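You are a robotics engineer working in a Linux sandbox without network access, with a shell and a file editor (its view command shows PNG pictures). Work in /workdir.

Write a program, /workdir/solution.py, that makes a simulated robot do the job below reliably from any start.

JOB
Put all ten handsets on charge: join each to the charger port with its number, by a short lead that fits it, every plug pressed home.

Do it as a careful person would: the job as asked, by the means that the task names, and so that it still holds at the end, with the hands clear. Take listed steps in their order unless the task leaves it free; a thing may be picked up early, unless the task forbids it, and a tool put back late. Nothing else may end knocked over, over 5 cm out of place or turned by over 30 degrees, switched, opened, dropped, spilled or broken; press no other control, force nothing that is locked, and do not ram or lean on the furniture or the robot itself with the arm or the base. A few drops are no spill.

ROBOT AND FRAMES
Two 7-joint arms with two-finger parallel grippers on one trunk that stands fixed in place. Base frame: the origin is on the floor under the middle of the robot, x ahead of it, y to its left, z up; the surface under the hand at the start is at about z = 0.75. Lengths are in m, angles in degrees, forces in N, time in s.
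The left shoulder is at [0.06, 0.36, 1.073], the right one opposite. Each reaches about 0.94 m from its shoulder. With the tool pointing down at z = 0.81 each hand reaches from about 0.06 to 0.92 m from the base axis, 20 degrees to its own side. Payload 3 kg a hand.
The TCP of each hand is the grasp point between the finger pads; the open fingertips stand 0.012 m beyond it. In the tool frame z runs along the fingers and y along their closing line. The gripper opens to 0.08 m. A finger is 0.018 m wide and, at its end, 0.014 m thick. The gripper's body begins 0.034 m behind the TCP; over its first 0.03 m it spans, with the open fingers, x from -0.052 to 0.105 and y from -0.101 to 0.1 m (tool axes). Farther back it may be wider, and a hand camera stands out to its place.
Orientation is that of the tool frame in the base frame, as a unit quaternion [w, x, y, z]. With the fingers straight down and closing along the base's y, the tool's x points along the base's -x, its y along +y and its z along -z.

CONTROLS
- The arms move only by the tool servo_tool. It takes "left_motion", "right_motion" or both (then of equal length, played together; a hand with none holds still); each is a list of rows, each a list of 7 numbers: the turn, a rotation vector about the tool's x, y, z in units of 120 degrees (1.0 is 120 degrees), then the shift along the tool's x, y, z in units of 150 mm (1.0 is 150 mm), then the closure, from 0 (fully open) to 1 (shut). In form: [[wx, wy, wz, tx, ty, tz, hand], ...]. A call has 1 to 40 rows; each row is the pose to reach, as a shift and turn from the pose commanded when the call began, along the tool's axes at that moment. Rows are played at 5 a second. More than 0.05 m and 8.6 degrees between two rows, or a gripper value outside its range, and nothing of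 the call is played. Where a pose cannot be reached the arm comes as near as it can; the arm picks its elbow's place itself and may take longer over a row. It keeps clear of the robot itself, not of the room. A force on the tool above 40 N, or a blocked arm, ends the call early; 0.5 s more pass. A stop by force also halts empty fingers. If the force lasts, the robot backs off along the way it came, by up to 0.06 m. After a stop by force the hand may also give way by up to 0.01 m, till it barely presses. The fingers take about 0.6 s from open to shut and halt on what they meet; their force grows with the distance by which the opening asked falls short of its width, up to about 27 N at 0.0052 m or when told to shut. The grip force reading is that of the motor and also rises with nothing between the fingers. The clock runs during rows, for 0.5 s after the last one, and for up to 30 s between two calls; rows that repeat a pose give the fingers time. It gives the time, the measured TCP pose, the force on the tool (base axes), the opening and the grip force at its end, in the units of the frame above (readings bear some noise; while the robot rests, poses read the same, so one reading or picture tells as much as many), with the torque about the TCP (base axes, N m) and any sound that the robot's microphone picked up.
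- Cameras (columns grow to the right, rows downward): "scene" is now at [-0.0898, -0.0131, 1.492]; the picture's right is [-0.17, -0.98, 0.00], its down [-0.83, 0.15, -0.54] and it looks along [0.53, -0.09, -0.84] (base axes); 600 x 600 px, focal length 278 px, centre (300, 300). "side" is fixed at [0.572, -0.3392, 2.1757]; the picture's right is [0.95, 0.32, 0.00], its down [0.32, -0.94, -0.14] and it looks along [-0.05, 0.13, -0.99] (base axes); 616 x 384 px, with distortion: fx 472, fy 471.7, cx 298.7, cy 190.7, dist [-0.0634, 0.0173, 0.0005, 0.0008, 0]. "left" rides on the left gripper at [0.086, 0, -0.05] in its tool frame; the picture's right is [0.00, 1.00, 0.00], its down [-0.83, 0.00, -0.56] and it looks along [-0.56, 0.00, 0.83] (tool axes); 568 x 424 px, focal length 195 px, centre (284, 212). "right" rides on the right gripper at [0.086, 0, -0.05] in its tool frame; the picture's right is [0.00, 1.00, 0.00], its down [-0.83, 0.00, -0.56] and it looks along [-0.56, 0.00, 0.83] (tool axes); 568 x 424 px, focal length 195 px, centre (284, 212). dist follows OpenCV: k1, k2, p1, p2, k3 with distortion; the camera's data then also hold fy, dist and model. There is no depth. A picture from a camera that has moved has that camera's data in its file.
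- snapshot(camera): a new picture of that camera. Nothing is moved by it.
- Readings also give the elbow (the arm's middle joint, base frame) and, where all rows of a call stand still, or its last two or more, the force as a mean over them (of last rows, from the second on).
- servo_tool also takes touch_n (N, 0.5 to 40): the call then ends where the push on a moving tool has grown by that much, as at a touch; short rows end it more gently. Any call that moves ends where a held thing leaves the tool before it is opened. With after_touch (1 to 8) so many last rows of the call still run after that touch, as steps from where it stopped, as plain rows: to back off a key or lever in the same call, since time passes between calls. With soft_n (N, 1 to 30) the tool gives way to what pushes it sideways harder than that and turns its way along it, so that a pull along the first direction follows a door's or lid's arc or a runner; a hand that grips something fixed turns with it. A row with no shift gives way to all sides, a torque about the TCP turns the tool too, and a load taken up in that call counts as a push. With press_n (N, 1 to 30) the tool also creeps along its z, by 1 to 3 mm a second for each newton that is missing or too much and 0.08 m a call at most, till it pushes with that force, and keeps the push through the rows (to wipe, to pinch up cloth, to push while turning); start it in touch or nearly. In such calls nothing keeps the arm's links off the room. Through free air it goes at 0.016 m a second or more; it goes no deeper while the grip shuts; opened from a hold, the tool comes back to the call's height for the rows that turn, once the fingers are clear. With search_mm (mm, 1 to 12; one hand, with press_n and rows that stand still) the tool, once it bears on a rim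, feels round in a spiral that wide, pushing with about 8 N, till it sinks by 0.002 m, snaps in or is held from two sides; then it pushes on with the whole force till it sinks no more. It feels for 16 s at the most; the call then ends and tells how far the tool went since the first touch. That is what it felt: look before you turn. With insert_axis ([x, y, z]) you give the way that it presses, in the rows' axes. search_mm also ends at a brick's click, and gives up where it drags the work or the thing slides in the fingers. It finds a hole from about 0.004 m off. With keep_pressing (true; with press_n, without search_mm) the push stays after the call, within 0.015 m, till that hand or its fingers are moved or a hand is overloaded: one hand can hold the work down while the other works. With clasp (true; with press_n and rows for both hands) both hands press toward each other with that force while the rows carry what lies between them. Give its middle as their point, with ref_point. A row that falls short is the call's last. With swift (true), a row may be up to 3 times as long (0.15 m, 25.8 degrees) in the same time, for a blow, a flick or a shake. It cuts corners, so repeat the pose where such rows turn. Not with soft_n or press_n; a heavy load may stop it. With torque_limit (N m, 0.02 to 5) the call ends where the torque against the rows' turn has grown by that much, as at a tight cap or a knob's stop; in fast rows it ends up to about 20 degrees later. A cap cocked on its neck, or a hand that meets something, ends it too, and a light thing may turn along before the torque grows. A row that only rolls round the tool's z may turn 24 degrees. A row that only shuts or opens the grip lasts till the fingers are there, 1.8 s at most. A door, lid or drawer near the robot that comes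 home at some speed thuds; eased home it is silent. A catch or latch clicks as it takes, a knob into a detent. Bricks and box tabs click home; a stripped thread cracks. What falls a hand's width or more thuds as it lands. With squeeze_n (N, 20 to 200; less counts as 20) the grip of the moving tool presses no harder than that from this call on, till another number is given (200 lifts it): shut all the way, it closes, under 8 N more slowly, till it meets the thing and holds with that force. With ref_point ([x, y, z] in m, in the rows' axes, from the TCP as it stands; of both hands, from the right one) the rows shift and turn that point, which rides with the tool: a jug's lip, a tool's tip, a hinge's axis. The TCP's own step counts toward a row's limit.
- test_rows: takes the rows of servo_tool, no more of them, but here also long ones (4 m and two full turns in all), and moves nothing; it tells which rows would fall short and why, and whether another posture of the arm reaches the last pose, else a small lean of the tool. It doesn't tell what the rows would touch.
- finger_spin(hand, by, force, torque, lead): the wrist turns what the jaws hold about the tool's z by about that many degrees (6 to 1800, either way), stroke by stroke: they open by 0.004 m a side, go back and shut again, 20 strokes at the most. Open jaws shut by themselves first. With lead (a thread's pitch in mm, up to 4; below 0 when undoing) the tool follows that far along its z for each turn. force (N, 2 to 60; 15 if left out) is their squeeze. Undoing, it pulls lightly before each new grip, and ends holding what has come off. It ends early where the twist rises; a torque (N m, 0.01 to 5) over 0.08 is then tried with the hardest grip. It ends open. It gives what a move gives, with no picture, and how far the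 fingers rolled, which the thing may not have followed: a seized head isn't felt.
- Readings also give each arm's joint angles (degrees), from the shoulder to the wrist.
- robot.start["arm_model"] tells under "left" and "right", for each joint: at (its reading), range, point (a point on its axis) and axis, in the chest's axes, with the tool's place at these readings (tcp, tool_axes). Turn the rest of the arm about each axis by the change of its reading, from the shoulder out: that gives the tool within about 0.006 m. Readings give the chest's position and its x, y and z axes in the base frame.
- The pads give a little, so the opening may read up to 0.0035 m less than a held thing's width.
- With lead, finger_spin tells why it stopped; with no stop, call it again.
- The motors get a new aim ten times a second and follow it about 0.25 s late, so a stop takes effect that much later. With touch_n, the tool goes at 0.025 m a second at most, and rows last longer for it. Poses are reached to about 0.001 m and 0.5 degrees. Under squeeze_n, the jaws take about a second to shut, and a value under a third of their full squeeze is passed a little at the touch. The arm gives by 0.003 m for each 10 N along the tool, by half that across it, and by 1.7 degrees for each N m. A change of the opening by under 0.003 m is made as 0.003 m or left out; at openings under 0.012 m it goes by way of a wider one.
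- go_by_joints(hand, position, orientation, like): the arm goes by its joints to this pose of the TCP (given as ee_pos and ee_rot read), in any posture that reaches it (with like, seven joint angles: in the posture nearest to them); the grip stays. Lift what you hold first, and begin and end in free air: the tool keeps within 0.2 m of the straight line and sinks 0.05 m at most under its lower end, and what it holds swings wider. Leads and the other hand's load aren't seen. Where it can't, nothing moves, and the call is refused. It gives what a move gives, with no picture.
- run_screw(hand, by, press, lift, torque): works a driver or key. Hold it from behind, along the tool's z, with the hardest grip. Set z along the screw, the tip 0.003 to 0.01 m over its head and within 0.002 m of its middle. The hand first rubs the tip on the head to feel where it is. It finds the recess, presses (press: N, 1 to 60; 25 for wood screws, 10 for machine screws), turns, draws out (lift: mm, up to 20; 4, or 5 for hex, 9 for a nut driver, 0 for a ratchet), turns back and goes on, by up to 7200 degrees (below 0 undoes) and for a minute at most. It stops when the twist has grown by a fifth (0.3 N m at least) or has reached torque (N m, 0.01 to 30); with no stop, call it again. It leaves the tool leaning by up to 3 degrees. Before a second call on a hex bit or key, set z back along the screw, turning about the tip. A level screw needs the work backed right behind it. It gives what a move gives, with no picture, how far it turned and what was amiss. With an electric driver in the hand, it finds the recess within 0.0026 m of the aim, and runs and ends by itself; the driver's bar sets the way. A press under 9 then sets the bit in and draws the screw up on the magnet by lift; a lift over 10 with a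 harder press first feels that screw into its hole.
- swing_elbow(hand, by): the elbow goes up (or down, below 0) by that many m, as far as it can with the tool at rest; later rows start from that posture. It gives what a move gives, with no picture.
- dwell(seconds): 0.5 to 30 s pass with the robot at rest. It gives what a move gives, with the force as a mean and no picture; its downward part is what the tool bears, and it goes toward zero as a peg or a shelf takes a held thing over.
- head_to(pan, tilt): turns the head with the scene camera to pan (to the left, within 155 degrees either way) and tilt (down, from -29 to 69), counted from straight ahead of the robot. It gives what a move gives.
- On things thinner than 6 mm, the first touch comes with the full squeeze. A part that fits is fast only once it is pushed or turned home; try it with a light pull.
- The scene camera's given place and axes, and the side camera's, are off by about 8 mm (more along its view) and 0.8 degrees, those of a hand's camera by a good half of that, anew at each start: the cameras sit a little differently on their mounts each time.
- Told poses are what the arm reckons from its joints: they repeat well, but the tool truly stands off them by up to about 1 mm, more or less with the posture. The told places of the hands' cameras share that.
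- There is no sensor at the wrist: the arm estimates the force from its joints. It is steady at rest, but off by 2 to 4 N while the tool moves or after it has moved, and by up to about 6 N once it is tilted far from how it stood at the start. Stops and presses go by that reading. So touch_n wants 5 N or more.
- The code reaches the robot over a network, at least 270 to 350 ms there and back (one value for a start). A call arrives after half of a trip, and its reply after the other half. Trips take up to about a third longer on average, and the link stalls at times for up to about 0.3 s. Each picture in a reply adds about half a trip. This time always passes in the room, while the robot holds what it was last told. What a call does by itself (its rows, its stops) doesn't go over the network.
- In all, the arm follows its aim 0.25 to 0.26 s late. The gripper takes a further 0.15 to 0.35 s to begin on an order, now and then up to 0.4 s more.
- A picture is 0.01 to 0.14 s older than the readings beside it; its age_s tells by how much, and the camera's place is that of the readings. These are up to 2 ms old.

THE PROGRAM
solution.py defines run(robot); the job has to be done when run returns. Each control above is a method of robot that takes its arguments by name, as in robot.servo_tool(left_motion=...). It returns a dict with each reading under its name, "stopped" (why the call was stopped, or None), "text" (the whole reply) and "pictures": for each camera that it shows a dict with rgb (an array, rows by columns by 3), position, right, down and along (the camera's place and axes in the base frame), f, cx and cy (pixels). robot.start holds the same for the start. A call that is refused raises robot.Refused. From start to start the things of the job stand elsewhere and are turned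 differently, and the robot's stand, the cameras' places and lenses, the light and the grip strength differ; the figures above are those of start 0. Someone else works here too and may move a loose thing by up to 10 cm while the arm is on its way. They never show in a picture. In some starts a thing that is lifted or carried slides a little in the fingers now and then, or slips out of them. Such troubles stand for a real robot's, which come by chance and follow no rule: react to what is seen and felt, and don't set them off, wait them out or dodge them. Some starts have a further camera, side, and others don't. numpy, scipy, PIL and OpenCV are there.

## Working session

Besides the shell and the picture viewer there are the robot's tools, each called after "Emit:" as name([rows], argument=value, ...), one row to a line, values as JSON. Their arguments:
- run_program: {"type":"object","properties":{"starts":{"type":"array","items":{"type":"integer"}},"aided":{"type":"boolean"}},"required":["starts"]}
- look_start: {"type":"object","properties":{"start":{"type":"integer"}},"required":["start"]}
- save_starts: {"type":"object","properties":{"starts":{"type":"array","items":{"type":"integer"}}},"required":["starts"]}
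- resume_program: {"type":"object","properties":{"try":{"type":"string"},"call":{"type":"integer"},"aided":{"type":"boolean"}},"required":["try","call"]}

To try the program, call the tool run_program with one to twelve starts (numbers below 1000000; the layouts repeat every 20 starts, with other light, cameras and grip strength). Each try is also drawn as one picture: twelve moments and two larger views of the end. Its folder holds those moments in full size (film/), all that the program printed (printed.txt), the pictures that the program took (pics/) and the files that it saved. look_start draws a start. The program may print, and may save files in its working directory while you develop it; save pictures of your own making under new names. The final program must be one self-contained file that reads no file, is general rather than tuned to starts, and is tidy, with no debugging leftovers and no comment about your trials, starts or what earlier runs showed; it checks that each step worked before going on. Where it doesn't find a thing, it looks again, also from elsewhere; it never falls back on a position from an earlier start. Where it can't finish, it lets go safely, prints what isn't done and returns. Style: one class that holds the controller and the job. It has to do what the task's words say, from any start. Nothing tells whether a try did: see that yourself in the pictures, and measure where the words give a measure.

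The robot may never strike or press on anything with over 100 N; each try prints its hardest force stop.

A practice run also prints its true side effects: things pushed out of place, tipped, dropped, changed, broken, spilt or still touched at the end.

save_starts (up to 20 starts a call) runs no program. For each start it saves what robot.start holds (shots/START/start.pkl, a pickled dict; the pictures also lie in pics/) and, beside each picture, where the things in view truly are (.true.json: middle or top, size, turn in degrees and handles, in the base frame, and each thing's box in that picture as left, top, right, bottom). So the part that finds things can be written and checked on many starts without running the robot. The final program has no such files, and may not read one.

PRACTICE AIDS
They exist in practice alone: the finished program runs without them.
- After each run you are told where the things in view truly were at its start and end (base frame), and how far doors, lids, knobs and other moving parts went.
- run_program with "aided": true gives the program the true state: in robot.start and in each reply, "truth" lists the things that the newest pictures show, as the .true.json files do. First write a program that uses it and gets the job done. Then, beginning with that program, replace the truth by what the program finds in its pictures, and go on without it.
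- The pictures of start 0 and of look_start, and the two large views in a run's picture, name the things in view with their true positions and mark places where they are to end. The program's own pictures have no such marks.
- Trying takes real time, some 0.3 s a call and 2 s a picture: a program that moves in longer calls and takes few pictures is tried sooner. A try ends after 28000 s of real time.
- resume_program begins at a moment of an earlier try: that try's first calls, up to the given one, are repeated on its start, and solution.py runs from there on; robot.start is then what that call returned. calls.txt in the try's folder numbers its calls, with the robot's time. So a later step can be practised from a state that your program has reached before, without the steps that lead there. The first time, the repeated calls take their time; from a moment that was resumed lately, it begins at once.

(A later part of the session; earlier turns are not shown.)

View /workdir/tmp/m.png

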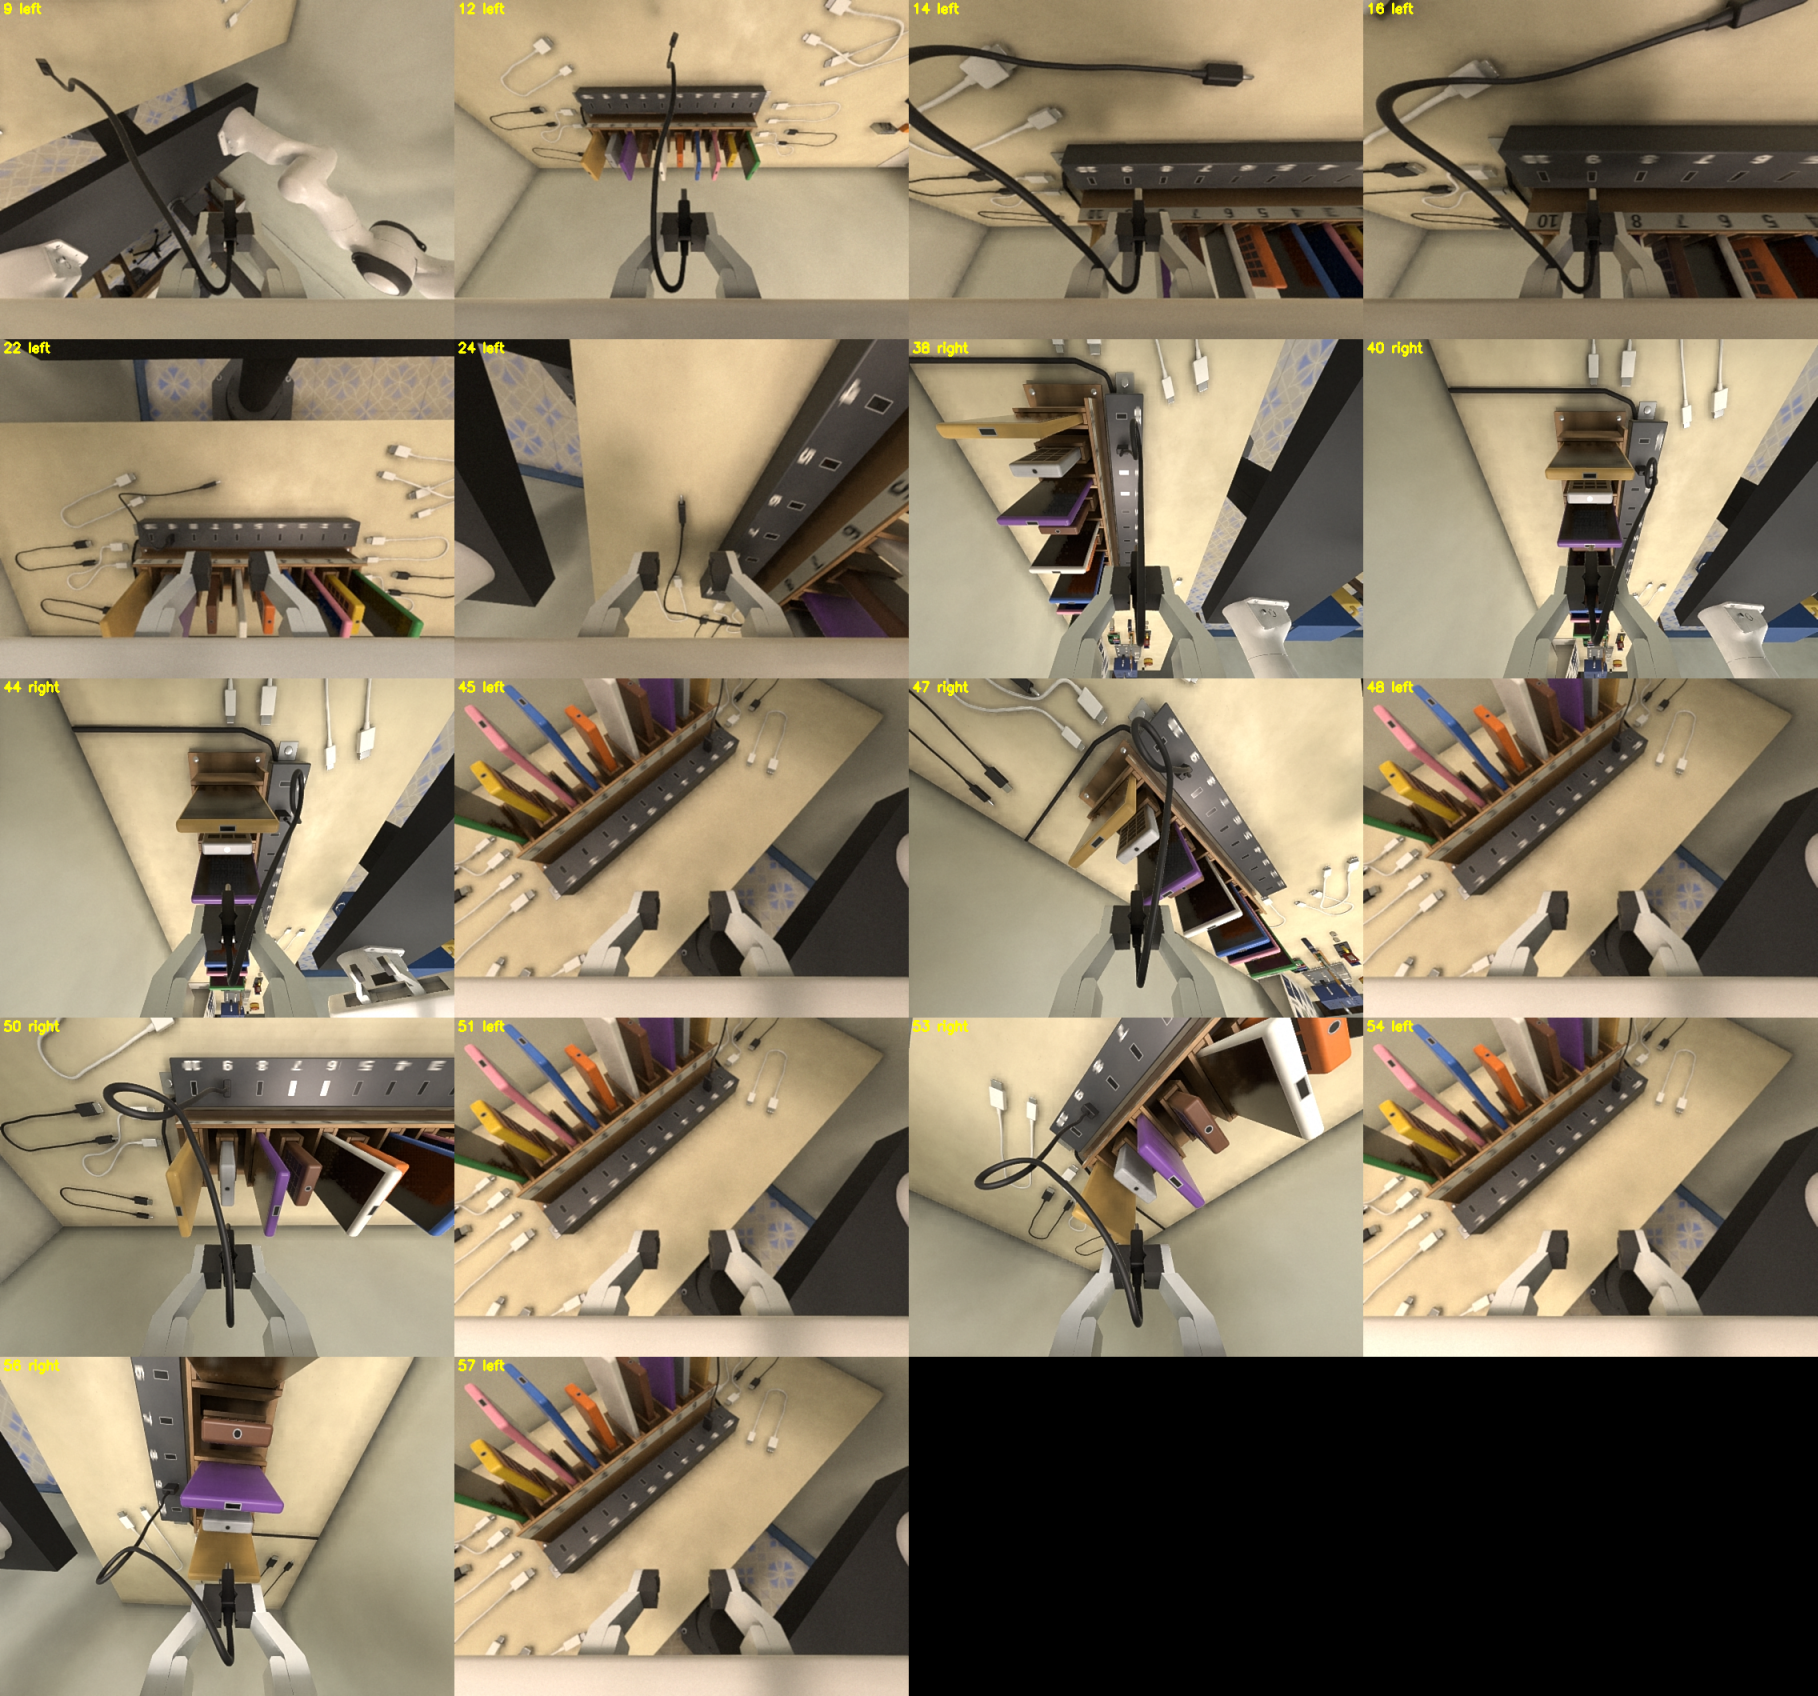

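```bash
cd /workdir; ls; wc -l src/*; cat dev/mk.sh; cat src/a_head.py
```

```text
__pycache__
dev
pics
runs
shots
solution.py
src
start0
tmp
  150 src/a_head.py
  252 src/b_vision.py
   67 src/c_kin.py
  225 src/d_ctl.py
  370 src/e_job.py
 1064 total
#!/bin/bash
# usage: dev/mk.sh dev/experiment.py [runs/X/sNNNN.pkl]  -> solution.py
cd /workdir; cat src/[a-y]_*.py dev/dbg.py $1 > solution.py
if [ -n "$2" ]; then python3 - "$2" <<'P'
import sys,base64,zlib
s=open('solution.py').read()
open('solution.py','w').write(s.replace('STATE = None','STATE = %r'%base64.b64encode(zlib.compress(open(sys.argv[1],'rb').read())).decode()))
P
fi
python3 -m py_compile solution.py
"""Put ten handsets on charge, each joined to the charger port with its number.

A lead is fetched to the clear strip in front of the charger. Each of its plugs is then picked up by one
hand, passed to the other so that it points along the fingers, and pressed home. Lengths are in m.
"""
from types import SimpleNamespace as Thing

import cv2
import numpy as np
from scipy.optimize import least_squares
from scipy.spatial.transform import Rotation

HANDS = ('left', 'right')
OTHER = {'left': 'right', 'right': 'left'}
SIDE = {'left': 1, 'right': -1}
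X, Y, Z = np.eye(3)

TABLE = 0.75                    # height of the table top
COUNT, PITCH = 10, 0.038        # ports and rack slots, both numbered from the left
PORT_Z = 0.779                  # height of the charger's top
SOCKET_BACK = 0.077             # the handsets' sockets lie this far behind the ports
SOCKET_Z = {'white': 0.902, 'black': 0.874}     # by the colour of the lead that fits
HOLES = {'wide': (0.0125, 0.005), 'white': (0.009, 0.004), 'black': (0.0036, 0.0036)}     # along x and y

# Plugs: length, width and thickness of the body, then of the metal tip.
PLUGS = {'wide': (0.024, 0.016, 0.008, 0.009, 0.012, 0.0045),
         'white': (0.021, 0.012, 0.0065, 0.007, 0.0083, 0.0025),
         'black': (0.024, 0.011, 0.008, 0.009, 0.003, 0.003)}

COLOURS = ('white', 'black')
CABLE_STEP = 0.005

# The bench as seen from the middle of the row of ports (x back, y left, z from the floor), and boxes on it.
FRONT, BACK, RIGHT, LEFT = -0.191, 0.262, -0.5, 0.48
STATION = np.array([[[-0.028, -0.216, 0], [0.022, 0.216, PORT_Z]],          # charger
                    [[0.03, -0.195, 0], [0.13, 0.195, 0.812]],              # rack
                    [[0.04, -0.18, 0], [0.114, 0.18, 0.904]]])              # handsets
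WALLS = np.array([[[BACK, -2, 0], [2, 2, 3]], [[-2, -2, 0], [2, RIGHT, 3]], [[FRONT, LEFT + 0.04, 0], [2, 2, 0.95]]])
STANDING_PLUGS = np.array([[[-0.01, -0.178, 0], [0.01, 0.178, 0.815]], [[0.068, -0.178, 0], [0.086, 0.178, 0.935]]])
# Zones of the bench: the hand that looks, its camera's place and lean, and two corners.
ZONES = {'front': ('right', (-0.1, 0.03, 1.02), -20, (FRONT, -0.2), (-0.02, 0.3)),
         'left front': ('left', (-0.07, 0.28, 1.01), -20, (FRONT, 0.1), (0.11, LEFT)),
         'right front': ('right', (-0.07, -0.28, 1.01), -20, (FRONT, RIGHT), (0.11, -0.1)),
         'left back': ('left', (0.1, 0.28, 1.0), 0, (0.04, 0.05), (BACK, LEFT)),
         'right back': ('right', (0.1, -0.28, 1.0), 0, (0.04, RIGHT), (BACK, -0.05))}
HIGH = 1.06                     # an empty hand passes over everything at this height
CARRY = 1.09                    # a lead hangs clear of the table from this height

OPEN, PINCH = 0.08, 0.032
GRIP_AHEAD = 0.002              # a plug is picked up with the pads' middle this far ahead of its body
HAND_BOXES = np.array([[[-0.03, -0.102, -0.092], [0.03, 0.102, -0.034]],    # body, in the tool frame
                       [[-0.052, -0.03, -0.09], [-0.03, 0.03, -0.045]],     # its back
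                       [[0.03, -0.02, -0.085], [0.11, 0.02, -0.04]],        # camera
                       [[-0.05, -0.05, -0.33], [0.05, 0.05, -0.092]]])      # wrist
CAMERA_AT = np.array([0.086, 0.0, -0.05])       # a hand's camera, in its tool frame
MOUNT_SPREAD = np.array([0.005, 0.005, 0.008, 0.008, 0.008, 0.008])     # how far it may be off, in m and radians
PADS_AT = np.array([[-0.0046, -0.0476, 0.0048], [-0.0046, 0.0476, 0.0048]])     # the open fingers' dark pads


# ---------------------------------------------------------------- geometry

def unit(v):
    v = np.asarray(v, float)
    return v / np.linalg.norm(v)


def wound(degrees, middle=0):
    """The same angle, within half a turn of middle."""
    return (degrees - middle + 180) % 360 - 180 + middle


def heading(degrees):
    return np.array([np.cos(np.radians(degrees)), np.sin(np.radians(degrees)), 0.0])


def frame(z, x):
    """The tool orientation with the fingers along z and the camera's side toward x."""
    z = unit(z)
    x = unit(np.asarray(x, float) - z * np.dot(x, z))
    return np.column_stack([x, np.cross(z, x), z])


def angle_between(R, S):
    return np.degrees(np.arccos(np.clip((np.trace(R.T @ S) - 1) / 2, -1, 1)))


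def grid(*axes):
    return np.stack(np.meshgrid(*axes, indexing='ij'), -1).reshape(-1, len(axes))


def tool(yaw, lean=0.0):
    """Fingers down with the camera's side toward the heading yaw; lean tips the wrist toward that side."""
    side = heading(yaw)
    return frame(-Z * np.cos(np.radians(lean)) - side * np.sin(np.radians(lean)), side)


def camera_pose(eye, yaw, lean):
    R = tool(yaw, lean)
    return np.asarray(eye, float) - R @ CAMERA_AT, R


def pinch_pose(point, yaw, lean):
    """The pose with the fingertips just over the table on both sides of a point."""
    R = tool(yaw, lean)
    p = np.r_[point[:2], 0] - R[:, 2] * 0.008
    return at_height((p, R), TABLE + 0.001 - 0.012 * R[2, 2] + 0.009 * abs(R[2, 0]))


def taking_way(pose, held):
    """The way of the hand that takes a plug over from one at this pose. It comes in with its camera's side
    foremost, so that the cable leaves it on that side. A wide plug is taken by its flats, with the kink of its
    cable bending away from the camera."""
    p, R = pose
    along = R[:, 0]
    camera, aside, lean = (-held.bend * R[:, 1], 0.045, np.radians(20)) if held.kind == 'wide' else (R[:, 2], 0.02, 0)
    S = frame(along * np.cos(lean) - camera * np.sin(lean), camera)
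    take = p + R @ held.face - along * PLUGS[held.kind][0] / 2 - S[:, 2] * 0.012
    return [(take - along * 0.09 - camera * aside, S), (take - along * 0.012 - camera * aside, S, 0.025),
            (take - along * 0.012, S, 0.012), (take, S, 0.005)]


def holds(kind, opening, by_edges):
    """Whether fingers at this opening can hold a plug by its edges or flats. A round pin may be rolled any way."""
    _, width, thick, *_ = PLUGS[kind]
    least, most = (thick, np.hypot(width, thick)) if kind == 'black' else (width if by_edges else thick,) * 2
    return least - 0.0016 < opening < most + 0.0004


def raised(pose, by):
    return pose[0] + Z * by, pose[1]


def at_height(pose, z):
    return raised(pose, z - pose[0][2])


def box_points(low, high, spacing=0.02):
    return grid(*[np.linspace(a, b, int((b - a) / spacing) + 2) for a, b in zip(low, high)])


def gap(points, boxes):
    """The least distance from the points to the boxes; below 0 where a point lies inside one."""
    beyond = np.maximum(boxes[:, None, 0] - points, points - boxes[:, None, 1])
    return (np.linalg.norm(np.maximum(beyond, 0), axis=2) + np.minimum(beyond.max(2), 0)).min(initial=1.0)


def hidden(eye, points, boxes):
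    """Which points lie behind one of the boxes, as seen from eye."""
    ends = (boxes[:, :, None] - eye) / (points - eye + 1e-9)
    return (ends.min(1).max(2).clip(0) < ends.max(1).min(2).clip(max=1)).any(0)
```

```bash
cd /workdir; cat src/e_job.py
```

```text
    # ------------------------------------------------------------ finding and taking plugs

    def plugs_in(self, view, low, high, shapes):
        """The plugs that a view shows on the bench between two corners (u, v)."""
        corners = np.array([self.place(u, v, 0) for u in (low[0], high[0]) for v in (low[1], high[1])])
        plan = plan_view(view, corners.min(0), corners.max(0), TABLE + 0.004, 0.001)
        points = self.local(plan.points.reshape(-1, 3))
        bench = (points[:, 0] > FRONT) & (points[:, 0] < BACK) & (points[:, 1] > RIGHT) & (points[:, 1] < LEFT)
        bench &= ~hidden(self.local(view.p), points, np.vstack([STATION, STANDING_PLUGS]))
        plan.seen &= bench.reshape(plan.seen.shape)
        if plan.seen.mean() < 0.05:
            return []
        mark_leads(plan)
        return [plug for plug in find_plugs(plan, shapes) if plug.score > (0.66 if plug.on_edge else 0.6)]

    def scan(self, zone):
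        hand, (u, v, z), lean, low, high = ZONES[zone]
        self.opening[hand] = PINCH
        self.travel(hand, self.within_reach(hand, camera_pose(self.place(u, v, z), 180, lean)))
        self.loose[zone] = self.plugs_in(self.look(hand), low, high, shapes_of(COLOURS))
        self.changed.discard(zone)
        return self.loose[zone]

    def disturb(self, point):
        """Note that leads near this point may have been moved."""
        spot = self.local(point)[:2]
        self.changed |= {zone for zone, (*_, low, high) in ZONES.items()
                         if (spot > np.array(low) - 0.06).all() and (spot < np.array(high) + 0.06).all()}

    def look_closely(self, hand, plug, pose):
        """Bring the hand over pose and find the plug anew from there."""
        self.opening[hand] = PINCH
        self.travel(hand, raised(pose, 0.075))
        spot = self.local(plug.middle)[:2]
        plugs = self.plugs_in(self.look(hand), spot - 0.09, spot + 0.09, shapes_of([plug.colour]))
        plugs = [p for p in plugs if np.linalg.norm(p.middle - plug.middle) < 0.015]
        if not plugs:
            raise Setback('the plug is not where it was seen')
        return plugs[0]

    def strain(self, hand, pose):
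        """0 for a pose that the arm takes with ease, more near a joint's end, infinite out of reach."""
        found = posture(self.arms[hand], pose)
        if found is None or gap(self.local(found[1][3:6]), WALLS) < 0.075:
            return np.inf
        q, limits = found[0], self.arms[hand].limits
        spare = np.minimum(q - limits[:, 0], limits[:, 1] - q) - [0, 0, 0, 5, 0, 0, 0]
        spare = min(spare.min(), q[3] - 22)
        return np.inf if spare < 3 else max(0, 12 - spare) / 10

    def crowding(self, pose):
        """0 where a hand has room, more near the station or a finished lead, infinite where it would strike."""
        p, R = pose
        body, fingers = (self.local(p + points @ R.T) for points in (HAND_POINTS, FINGER_POINTS))
        fixed = np.vstack([STATION, WALLS])
        room = gap(body, fixed)
        if body[:, 2].min() < TABLE + 0.01 or room < 0.008 or gap(fingers, fixed) < 0.004:
            return np.inf
        done = [slot for slot in self.slots if slot.ends_in]
        plugs = [[[-0.01, slot.v - 0.006, 0], [0.01, slot.v + 0.006, 0.82]] for slot in done]
        plugs += [[[0.068, slot.v - 0.006, 0], [0.086, slot.v + 0.006, slot.socket[2] + 0.035]] for slot in done]
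        loops = [[[-0.012, slot.v - 0.03, 0], [0.09, slot.v + 0.03, 0.98]] for slot in done if slot.ends_in == 2]
        if gap(body, np.reshape(plugs, (-1, 2, 3))) < 0.003:
            return np.inf
        return max(0, 0.025 - room) / 0.02 + max(0, 0.025 - gap(body, np.reshape(loops, (-1, 2, 3)))) / 0.02

    def trouble(self, hand, pose, top):
        """How awkward it is to bring a hand straight down to pose from the height top; infinite where it can't."""
        cost = self.crowding(pose)
        return cost + (cost < np.inf and max(self.strain(hand, at_height(pose, z)) for z in (pose[0][2], 0.87, top)))

    def plan_pick(self, hand, plug, top):
        """The cost and pose of the grip that a plug can be passed on from: the front of its body, camera ahead."""
        options = []
        for skew in (0, -12, 12, -24, 24):
            point = plug.face + heading(plug.yaw + skew) * GRIP_AHEAD
            pose = pinch_pose(point, plug.yaw + skew, 0)
            options.append((abs(skew) / 12 + clutter(plug.plan, pose, 0.011) + self.trouble(hand, pose, top), pose))
        return min(options, key=lambda option: option[0])

    def plan_pinch(self, hands, plug, top, near=None):
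        """The cheapest of all grips on a plug or its cable: (cost, hand, pose, yaw of the camera from the tip)."""
        spots = [(0 if plug.kind == 'wide' else 3, plug.middle, plug.yaw, 0.011)]
        spots += [(3 + 0.05 * i, np.r_[plug.cable[i, :2], 0], plug.cable[i, 2] + 180, 0.005)
                  for i in range(3, len(plug.cable) - 2, 3)]
        options = []
        for cost, point, yaw, half in spots:
            for side, skew, lean in grid([0, 180], [0, -20, 20, -40, 40], [0, -15, 15, -28]):
                pose = pinch_pose(point, yaw + side + skew, lean)
                change = 0 if near is None else angle_between(near[1], pose[1]) / 30
                options.append((cost + (skew / 25) ** 2 + abs(lean) / 25 + change, pose, half, side))
        best = np.inf, None, None, 0
        for cost, pose, half, side in sorted(options, key=lambda option: option[0]):
            if cost >= best[0]:
                break
            cost += clutter(plug.plan, pose, half)
            for hand in hands if cost < best[0] else ():
                total = cost + self.trouble(hand, pose, top) + (SIDE[hand] * self.local(pose[0])[1] < 0) * 0.3
                best = min(best, (total, hand, pose, side), key=lambda option: option[0])
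        return best

    def pinch(self, hand, pose):
        """Lower the hand to a grip on the bench, and shut it."""
        self.move({hand: [at_height(pose, self.pose(hand)[0][2]), (*raised(pose, 0.012), 0.025)]})
        self.move({hand: [(*raised(pose, 0.003), 0.005), (*pose, 0.002)]})
        if self.grip(hand, 0) < 0.0012:
            raise Setback('the fingers shut on nothing')

    def pick(self, hand, plug, top):
        """Take a plug by the front of its body, ready to be passed on."""
        kind = plug.kind
        plug = self.look_closely(hand, plug, self.plan_pick(hand, plug, top)[1])
        cost, pose = self.plan_pick(hand, plug, top)
        if cost == np.inf:
            raise Setback('the plug cannot be reached as it lies')
        self.pinch(hand, pose)
        _, width, thick, *_ = PLUGS[kind]
        by_edges = self.width(hand) > (width + thick) / 2 - 0.0006
        p, R = self.pose(hand)
        face = np.array([R[:, 0] @ (plug.face - p), 0, p[2] - TABLE - (thick if by_edges else width) / 2])
        self.held[hand] = Thing(kind=kind, face=face, along=X, by_edges=by_edges, width=self.width(hand))
        if not holds(kind, self.width(hand), by_edges):
            raise Setback('the plug does not lie squarely in the fingers')

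    def check_hold(self, hand):
        if abs(self.width(hand) - self.held[hand].width) > 0.0015:
            raise Setback('the plug has slipped')

    # ------------------------------------------------------------ carrying leads

    def way_to_front(self, hand, pose):
        """The way of a hand that lifts a lead and brings it round the station to a pose in front of it."""
        p, R = self.pose(hand)
        u, v, _ = self.local(p)
        start, via = at_height((p, R), CARRY), []
        if u > -0.06:
            aside = np.sign(v) * max(abs(v), 0.29)
            start = self.place(u, aside, CARRY), R
            via = [self.place(-0.1, aside, CARRY)]
        return [(*raised((p, R), 0.03), 0.015), (*start, 0.035)] + route(self.arms[hand], start, via, pose, 0.035)

    def fetch(self, plug):
        """Bring a lead to the front of the station and lay it down along the charger, the held end foremost."""
        _, hand, pose, _ = self.plan_pinch(HANDS, plug, CARRY)
        plug = self.look_closely(hand, plug, pose)
        cost, _, pose, side = self.plan_pinch([hand], plug, CARRY, pose)
        if cost == np.inf:
            raise Setback('the lead cannot be reached as it lies')
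        lean = np.degrees(np.arcsin(-pose[1][2, 0]))
        spots = [(self.place(-0.135, v, 0), self.yaw + yaw) for v in (-0.04, 0.02, 0.08, 0.14) for yaw in (265, 245, 290)]
        ends = [pinch_pose(point, yaw + side, lean) for point, yaw in spots]
        starts = [(self.place(-0.11, self.local(p)[1] + 0.2, CARRY - 0.03), R) for p, R in ends]
        costs = [self.trouble(hand, end, 0.9) + self.strain(hand, start)
                 + self.trouble('right', pinch_pose(point + heading(yaw) * 0.03, yaw, 0), CARRY)
                 for start, end, (point, yaw) in zip(starts, ends, spots)]
        start, end = starts[np.argmin(costs)], ends[np.argmin(costs)]
        self.pinch(hand, pose)
        self.move({hand: self.way_to_front(hand, start)})
        self.move({hand: [(*raised(end, 0.015), 0.03), (*raised(end, 0.001), 0.005)]})
        self.grip(hand, PINCH)

    def take_lead(self, colour):
        """End with the wide plug of a lead of this colour in the right hand."""
        for _ in range(8):
            zone, plug = self.choose_plug(colour)
            self.disturb(plug.middle)
            if plug.kind == 'wide' and not plug.on_edge and self.plan_pick('right', plug, CARRY)[0] < 3:
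                return self.pick('right', plug, CARRY)
            self.fetch(plug)
            self.changed.add('front')
        raise Setback('no lead could be laid ready')

    def choose_plug(self, colour):
        """The foremost plug of this colour that a hand can get at, from a fresh look."""
        for _ in range(2 * len(ZONES)):
            seen = [(self.local(plug.middle)[0] + 0.5 * (plug.kind != 'wide' or plug.on_edge) - 0.1 * (zone == 'front'),
                     zone, plug) for zone, plugs in self.loose.items() for plug in plugs if plug.colour == colour]
            seen += [(ZONES[zone][3][0] - 0.1, zone, None) for zone in self.changed if zone == 'front' or zone not in self.loose]
            for _, zone, plug in sorted(seen, key=lambda entry: entry[0]):
                if zone in self.changed:
                    self.scan(zone)
                    break
                if self.plan_pinch(HANDS, plug, CARRY)[0] < np.inf:
                    return zone, plug
            else:
                self.loose, self.changed = {}, set(ZONES)
        raise Setback(f'no loose {colour} lead was found')

    # ------------------------------------------------------------ plugging in

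    def plan_meeting(self, giver, options):
        """The giver's pose for the cheapest of the options (cost, place, heading and downward slope of its plug)."""
        held, taker, best = self.held[giver], OTHER[giver], (np.inf, None)
        for cost, point, yaw, slope in sorted(options, key=lambda option: option[0]):
            if cost >= best[0]:
                break
            R = tool(yaw, slope)
            pose = point - R @ held.face, R
            approach = taking_way(pose, held)
            for hand, near in ((taker, approach[-1][:2]), (taker, approach[0]), (giver, pose)):
                cost += self.crowding(near) + 3 * self.strain(hand, near) if cost < best[0] else 0
            best = min(best, (cost, pose), key=lambda option: option[0])
        if best[1] is None:
            raise Setback('the hands have no room to meet')
        return best[1]

    def hand_over(self, giver):
        """Pass the plug to the other hand, whose fingers then lie along it."""
        taker, held = OTHER[giver], self.held[giver]
        self.check_hold(giver)
        waiting, *approach, last = taking_way(self.pose(giver), held)
        self.opening[taker] = PINCH
        self.swing_to(taker, self.within_reach(taker, at_height(waiting, max(waiting[0][2], HIGH))))
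        self.move({taker: [waiting, *approach]})
        self.move({taker: [last]})
        self.check_hold(giver)
        width = self.grip(taker, 0)
        by_edges = held.by_edges and held.kind != 'wide'
        if not holds(held.kind, width, by_edges):
            raise Setback('the plug was not taken over')
        (p, R), (q, S) = self.pose(giver), self.pose(taker)
        self.held[taker] = Thing(kind=held.kind, face=S.T @ (p + R @ held.face - q) * [1, 0, 1],
                                 along=unit(S.T @ R[:, 0] * [1, 0, 1]), width=width, by_edges=by_edges)
        self.held[giver] = None
        self.grip(giver, PINCH)
        away = p + R @ [0.025, 0, -0.06], R
        self.move({giver: [(p + R @ [0.015, 0, -0.01], R, 0.015), away, raised(away, 0.08)]}, strict=False)
        self.check_hold(taker)
        self.park(giver)

    def upright(self, hand, face, yaw):
        """The pose that holds the plug tip down, with its face at this point and the camera toward yaw."""
        held = self.held[hand]
        R = tool(self.yaw + yaw, np.degrees(np.arctan2(held.along[0], held.along[2])))
        return face - R @ held.face, R

    def press(self, hand, **how):
        """Press the held plug straight down; whether it snapped home."""
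        reply = self.call('servo_tool', **{hand + '_motion': [self.row(hand, *self.pose(hand))] * 10},
                          insert_axis=(-self.pose(hand)[1][2]).tolist(), **how)
        return 'snap' in reply['text']

    def press_home(self, hand, hole, yaw):
        """Feel the held plug into the hole under it and press it till it snaps."""
        tip = PLUGS[self.held[hand].kind][3]
        seated = self.upright(hand, hole, yaw)
        for _ in range(3):
            self.check_hold(hand)
            self.move({hand: [(*raised(seated, tip + 0.004), 0.006)]})
            if self.press(hand, press_n=16, search_mm=5):
                return
            if self.pose(hand)[0][2] < seated[0][2] + tip - 0.003 and self.press(hand, press_n=24, soft_n=5):
                return
        raise Setback('the plug did not go home')

    def plug_in_wide(self, slot):
        self.take_lead(slot.colour)
        if not self.held['right'].by_edges:
            raise Setback('the wide plug was caught on its edge')
        options = [(abs(u + 0.09) / 0.03 + abs(y) / 0.05, self.place(u, 0, CARRY - 0.03) * [1, 0, 1] + Y * y, 270, 45)
                   for u, y in grid([-0.12, -0.09, -0.075], [-0.06, -0.03, 0, 0.03])]
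        self.move({'right': self.way_to_front('right', self.plan_meeting('right', options))})
        self.hand_over('right')
        start = self.upright('left', self.place(-0.09, slot.v + 0.16, 1.02), 180)
        self.move({'left': route(self.arms['left'], self.pose('left'), [], start, 0.03)})
        self.move({'left': [(*self.upright('left', self.place(-0.04, slot.v + 0.01, 0.82), 180), 0.025),
                            (*self.upright('left', slot.port + Z * 0.02, 180), 0.015)]})
        self.press_home('left', slot.port, 180)
        slot.ends_in, self.held['left'] = 1, None
        self.grip('left', 0.024)
        p, R = self.pose('left')
        self.move({'left': [(p - R[:, 2] * 0.04, R, 0.015), (p - R[:, 2] * 0.2, R, 0.03)]})

    def find_free_end(self, slot):
        for u, v in ((-0.12, 0.1), (-0.12, -0.03), (-0.1, 0.2)):
            self.travel('left', self.within_reach('left', camera_pose(self.place(u, slot.v + v, 1.03), 180, -20)))
            plugs = self.plugs_in(self.look('left'), (FRONT, slot.v - 0.25), (0.05, slot.v + 0.3),
                                  shapes_of([slot.colour], wide=False))
            known = [plug for plugs in self.loose.values() for plug in plugs]
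            plugs = [p for p in plugs if all(np.linalg.norm(p.middle - k.middle) > 0.006 for k in known)]
            if plugs:
                return plugs[0]
        raise Setback('the free end was not found')

    def meetings_near(self, slot):
        """Where a lead that is held by its port may change hands, with slack and its cable in line."""
        options = []
        for u, v, z, yaw, slope in grid([-0.12, -0.09, -0.06], [0.07, 0.1], [0.88, 0.91, 0.94], [90, 105, 120, 135], [45, 60]):
            span = np.linalg.norm([u, v, z - PORT_Z - 0.032] - tool(yaw, slope)[:, 0] * 0.032)
            askew = abs(np.degrees(np.arctan2(v, u)) - yaw)
            if span < 0.185:
                options.append((span / 0.03 + askew / 40 + slope / 30, self.place(u, slot.v + v, z), self.yaw + yaw, slope))
        return options

    def plug_in_small(self, slot):
        self.pick('left', self.find_free_end(slot), 0.9)
        start = raised(self.pose('left'), 0.04)
        meeting = self.plan_meeting('left', self.meetings_near(slot))
        self.move({'left': [(*start, 0.015)] + route(self.arms['left'], start, [], meeting, 0.03)})
        self.hand_over('left')
        yaw = 270 if slot.colour == 'white' and self.held['right'].by_edges else 180
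        over = self.upright('right', self.place(-0.02, slot.v + 0.04, 0.93), max(yaw, 240))
        end = self.upright('right', np.r_[slot.socket[:2], 0.925], yaw)
        arm = self.arms['right']
        self.move({'right': route(arm, self.pose('right'), [], over, 0.03) + route(arm, over, [], end, 0.03)})
        self.press_home('right', slot.socket, yaw)
        slot.ends_in, self.held['right'] = 2, None
        self.grip('right', 0.024)
        p, R = self.pose('right')
        back = p - R[:, 0] * (0.035 if yaw == 180 else 0.024) + Z * 0.005
        self.move({'right': [(back, R, 0.012), (back - R[:, 0] * 0.02 + Z * 0.12, R, 0.025)]})

    # ------------------------------------------------------------ the job

    def set_down(self, hand, slot):
        """Lay what the hand holds on the bench in front of the charger."""
        p, R = self.pose(hand)
        held, arm = self.held[hand], self.arms[hand]
        point, yaw = ((self.place(-0.135, slot.v + 0.16, TABLE + 0.012), 110) if slot.ends_in
                      else (self.place(-0.135, 0.04, TABLE + 0.012), 250))
        if held and held.along[2] > 0.5:
            end = self.upright(hand, point, 250 if slot.ends_in else 180)
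        else:
            end = raised(pinch_pose(point, self.yaw + yaw, 0), 0.004)
        start = raised((p, R), 0.03)
        if slot.ends_in:
            via = [self.place(-0.06, slot.v + 0.06, 0.95)] if self.local(p)[0] > -0.03 else []
            way = [(*start, 0.01)] + route(arm, start, via, raised(end, 0.05), 0.025)
        else:
            way = self.way_to_front(hand, (self.place(-0.11, 0.24, CARRY - 0.03), end[1]))
        self.move({hand: way + [(*raised(end, 0.015), 0.03), (*end, 0.005)]})

    def recover(self, slot):
        """After a setback: put down what is held, and take both hands out of the way."""
        for hand in sorted(HANDS, key=lambda hand: self.held[hand] is not None):
            try:
                if self.opening[hand] == 0 and self.width(hand) > 0.001 and self.pose(hand)[0][2] > TABLE + 0.03:
                    if self.held[hand] or not self.held[OTHER[hand]]:
                        self.set_down(hand, slot)
            except Setback:
                pass
            self.held[hand] = None
            self.grip(hand, 0.024)
            p, R = self.pose(hand)
            if p[2] < 1.3:
                self.move({hand: [(p - R[:, 2] * 0.09, R, 0.02)]})
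            self.park(hand)
        self.changed = set(ZONES)

    def order(self):
        """From the right, but each handset after the lower ones near it: its plug would be in the hand's way."""
        waiting, order = self.slots[::-1], []
        while waiting:
            order.append(next(slot for slot in waiting if not any(
                abs(other.number - slot.number) <= 2 and other.socket[2] < slot.socket[2] - 0.01 for other in waiting)))
            waiting = [slot for slot in waiting if slot is not order[-1]]
        return order

    def connect(self, slot):
        for _ in range(4):
            try:
                if slot.ends_in == 0:
                    self.plug_in_wide(slot)
                if slot.ends_in == 1:
                    self.plug_in_small(slot)
                return
            except Setback as setback:
                print(f'handset {slot.number}: {setback}')
                self.recover(slot)
```

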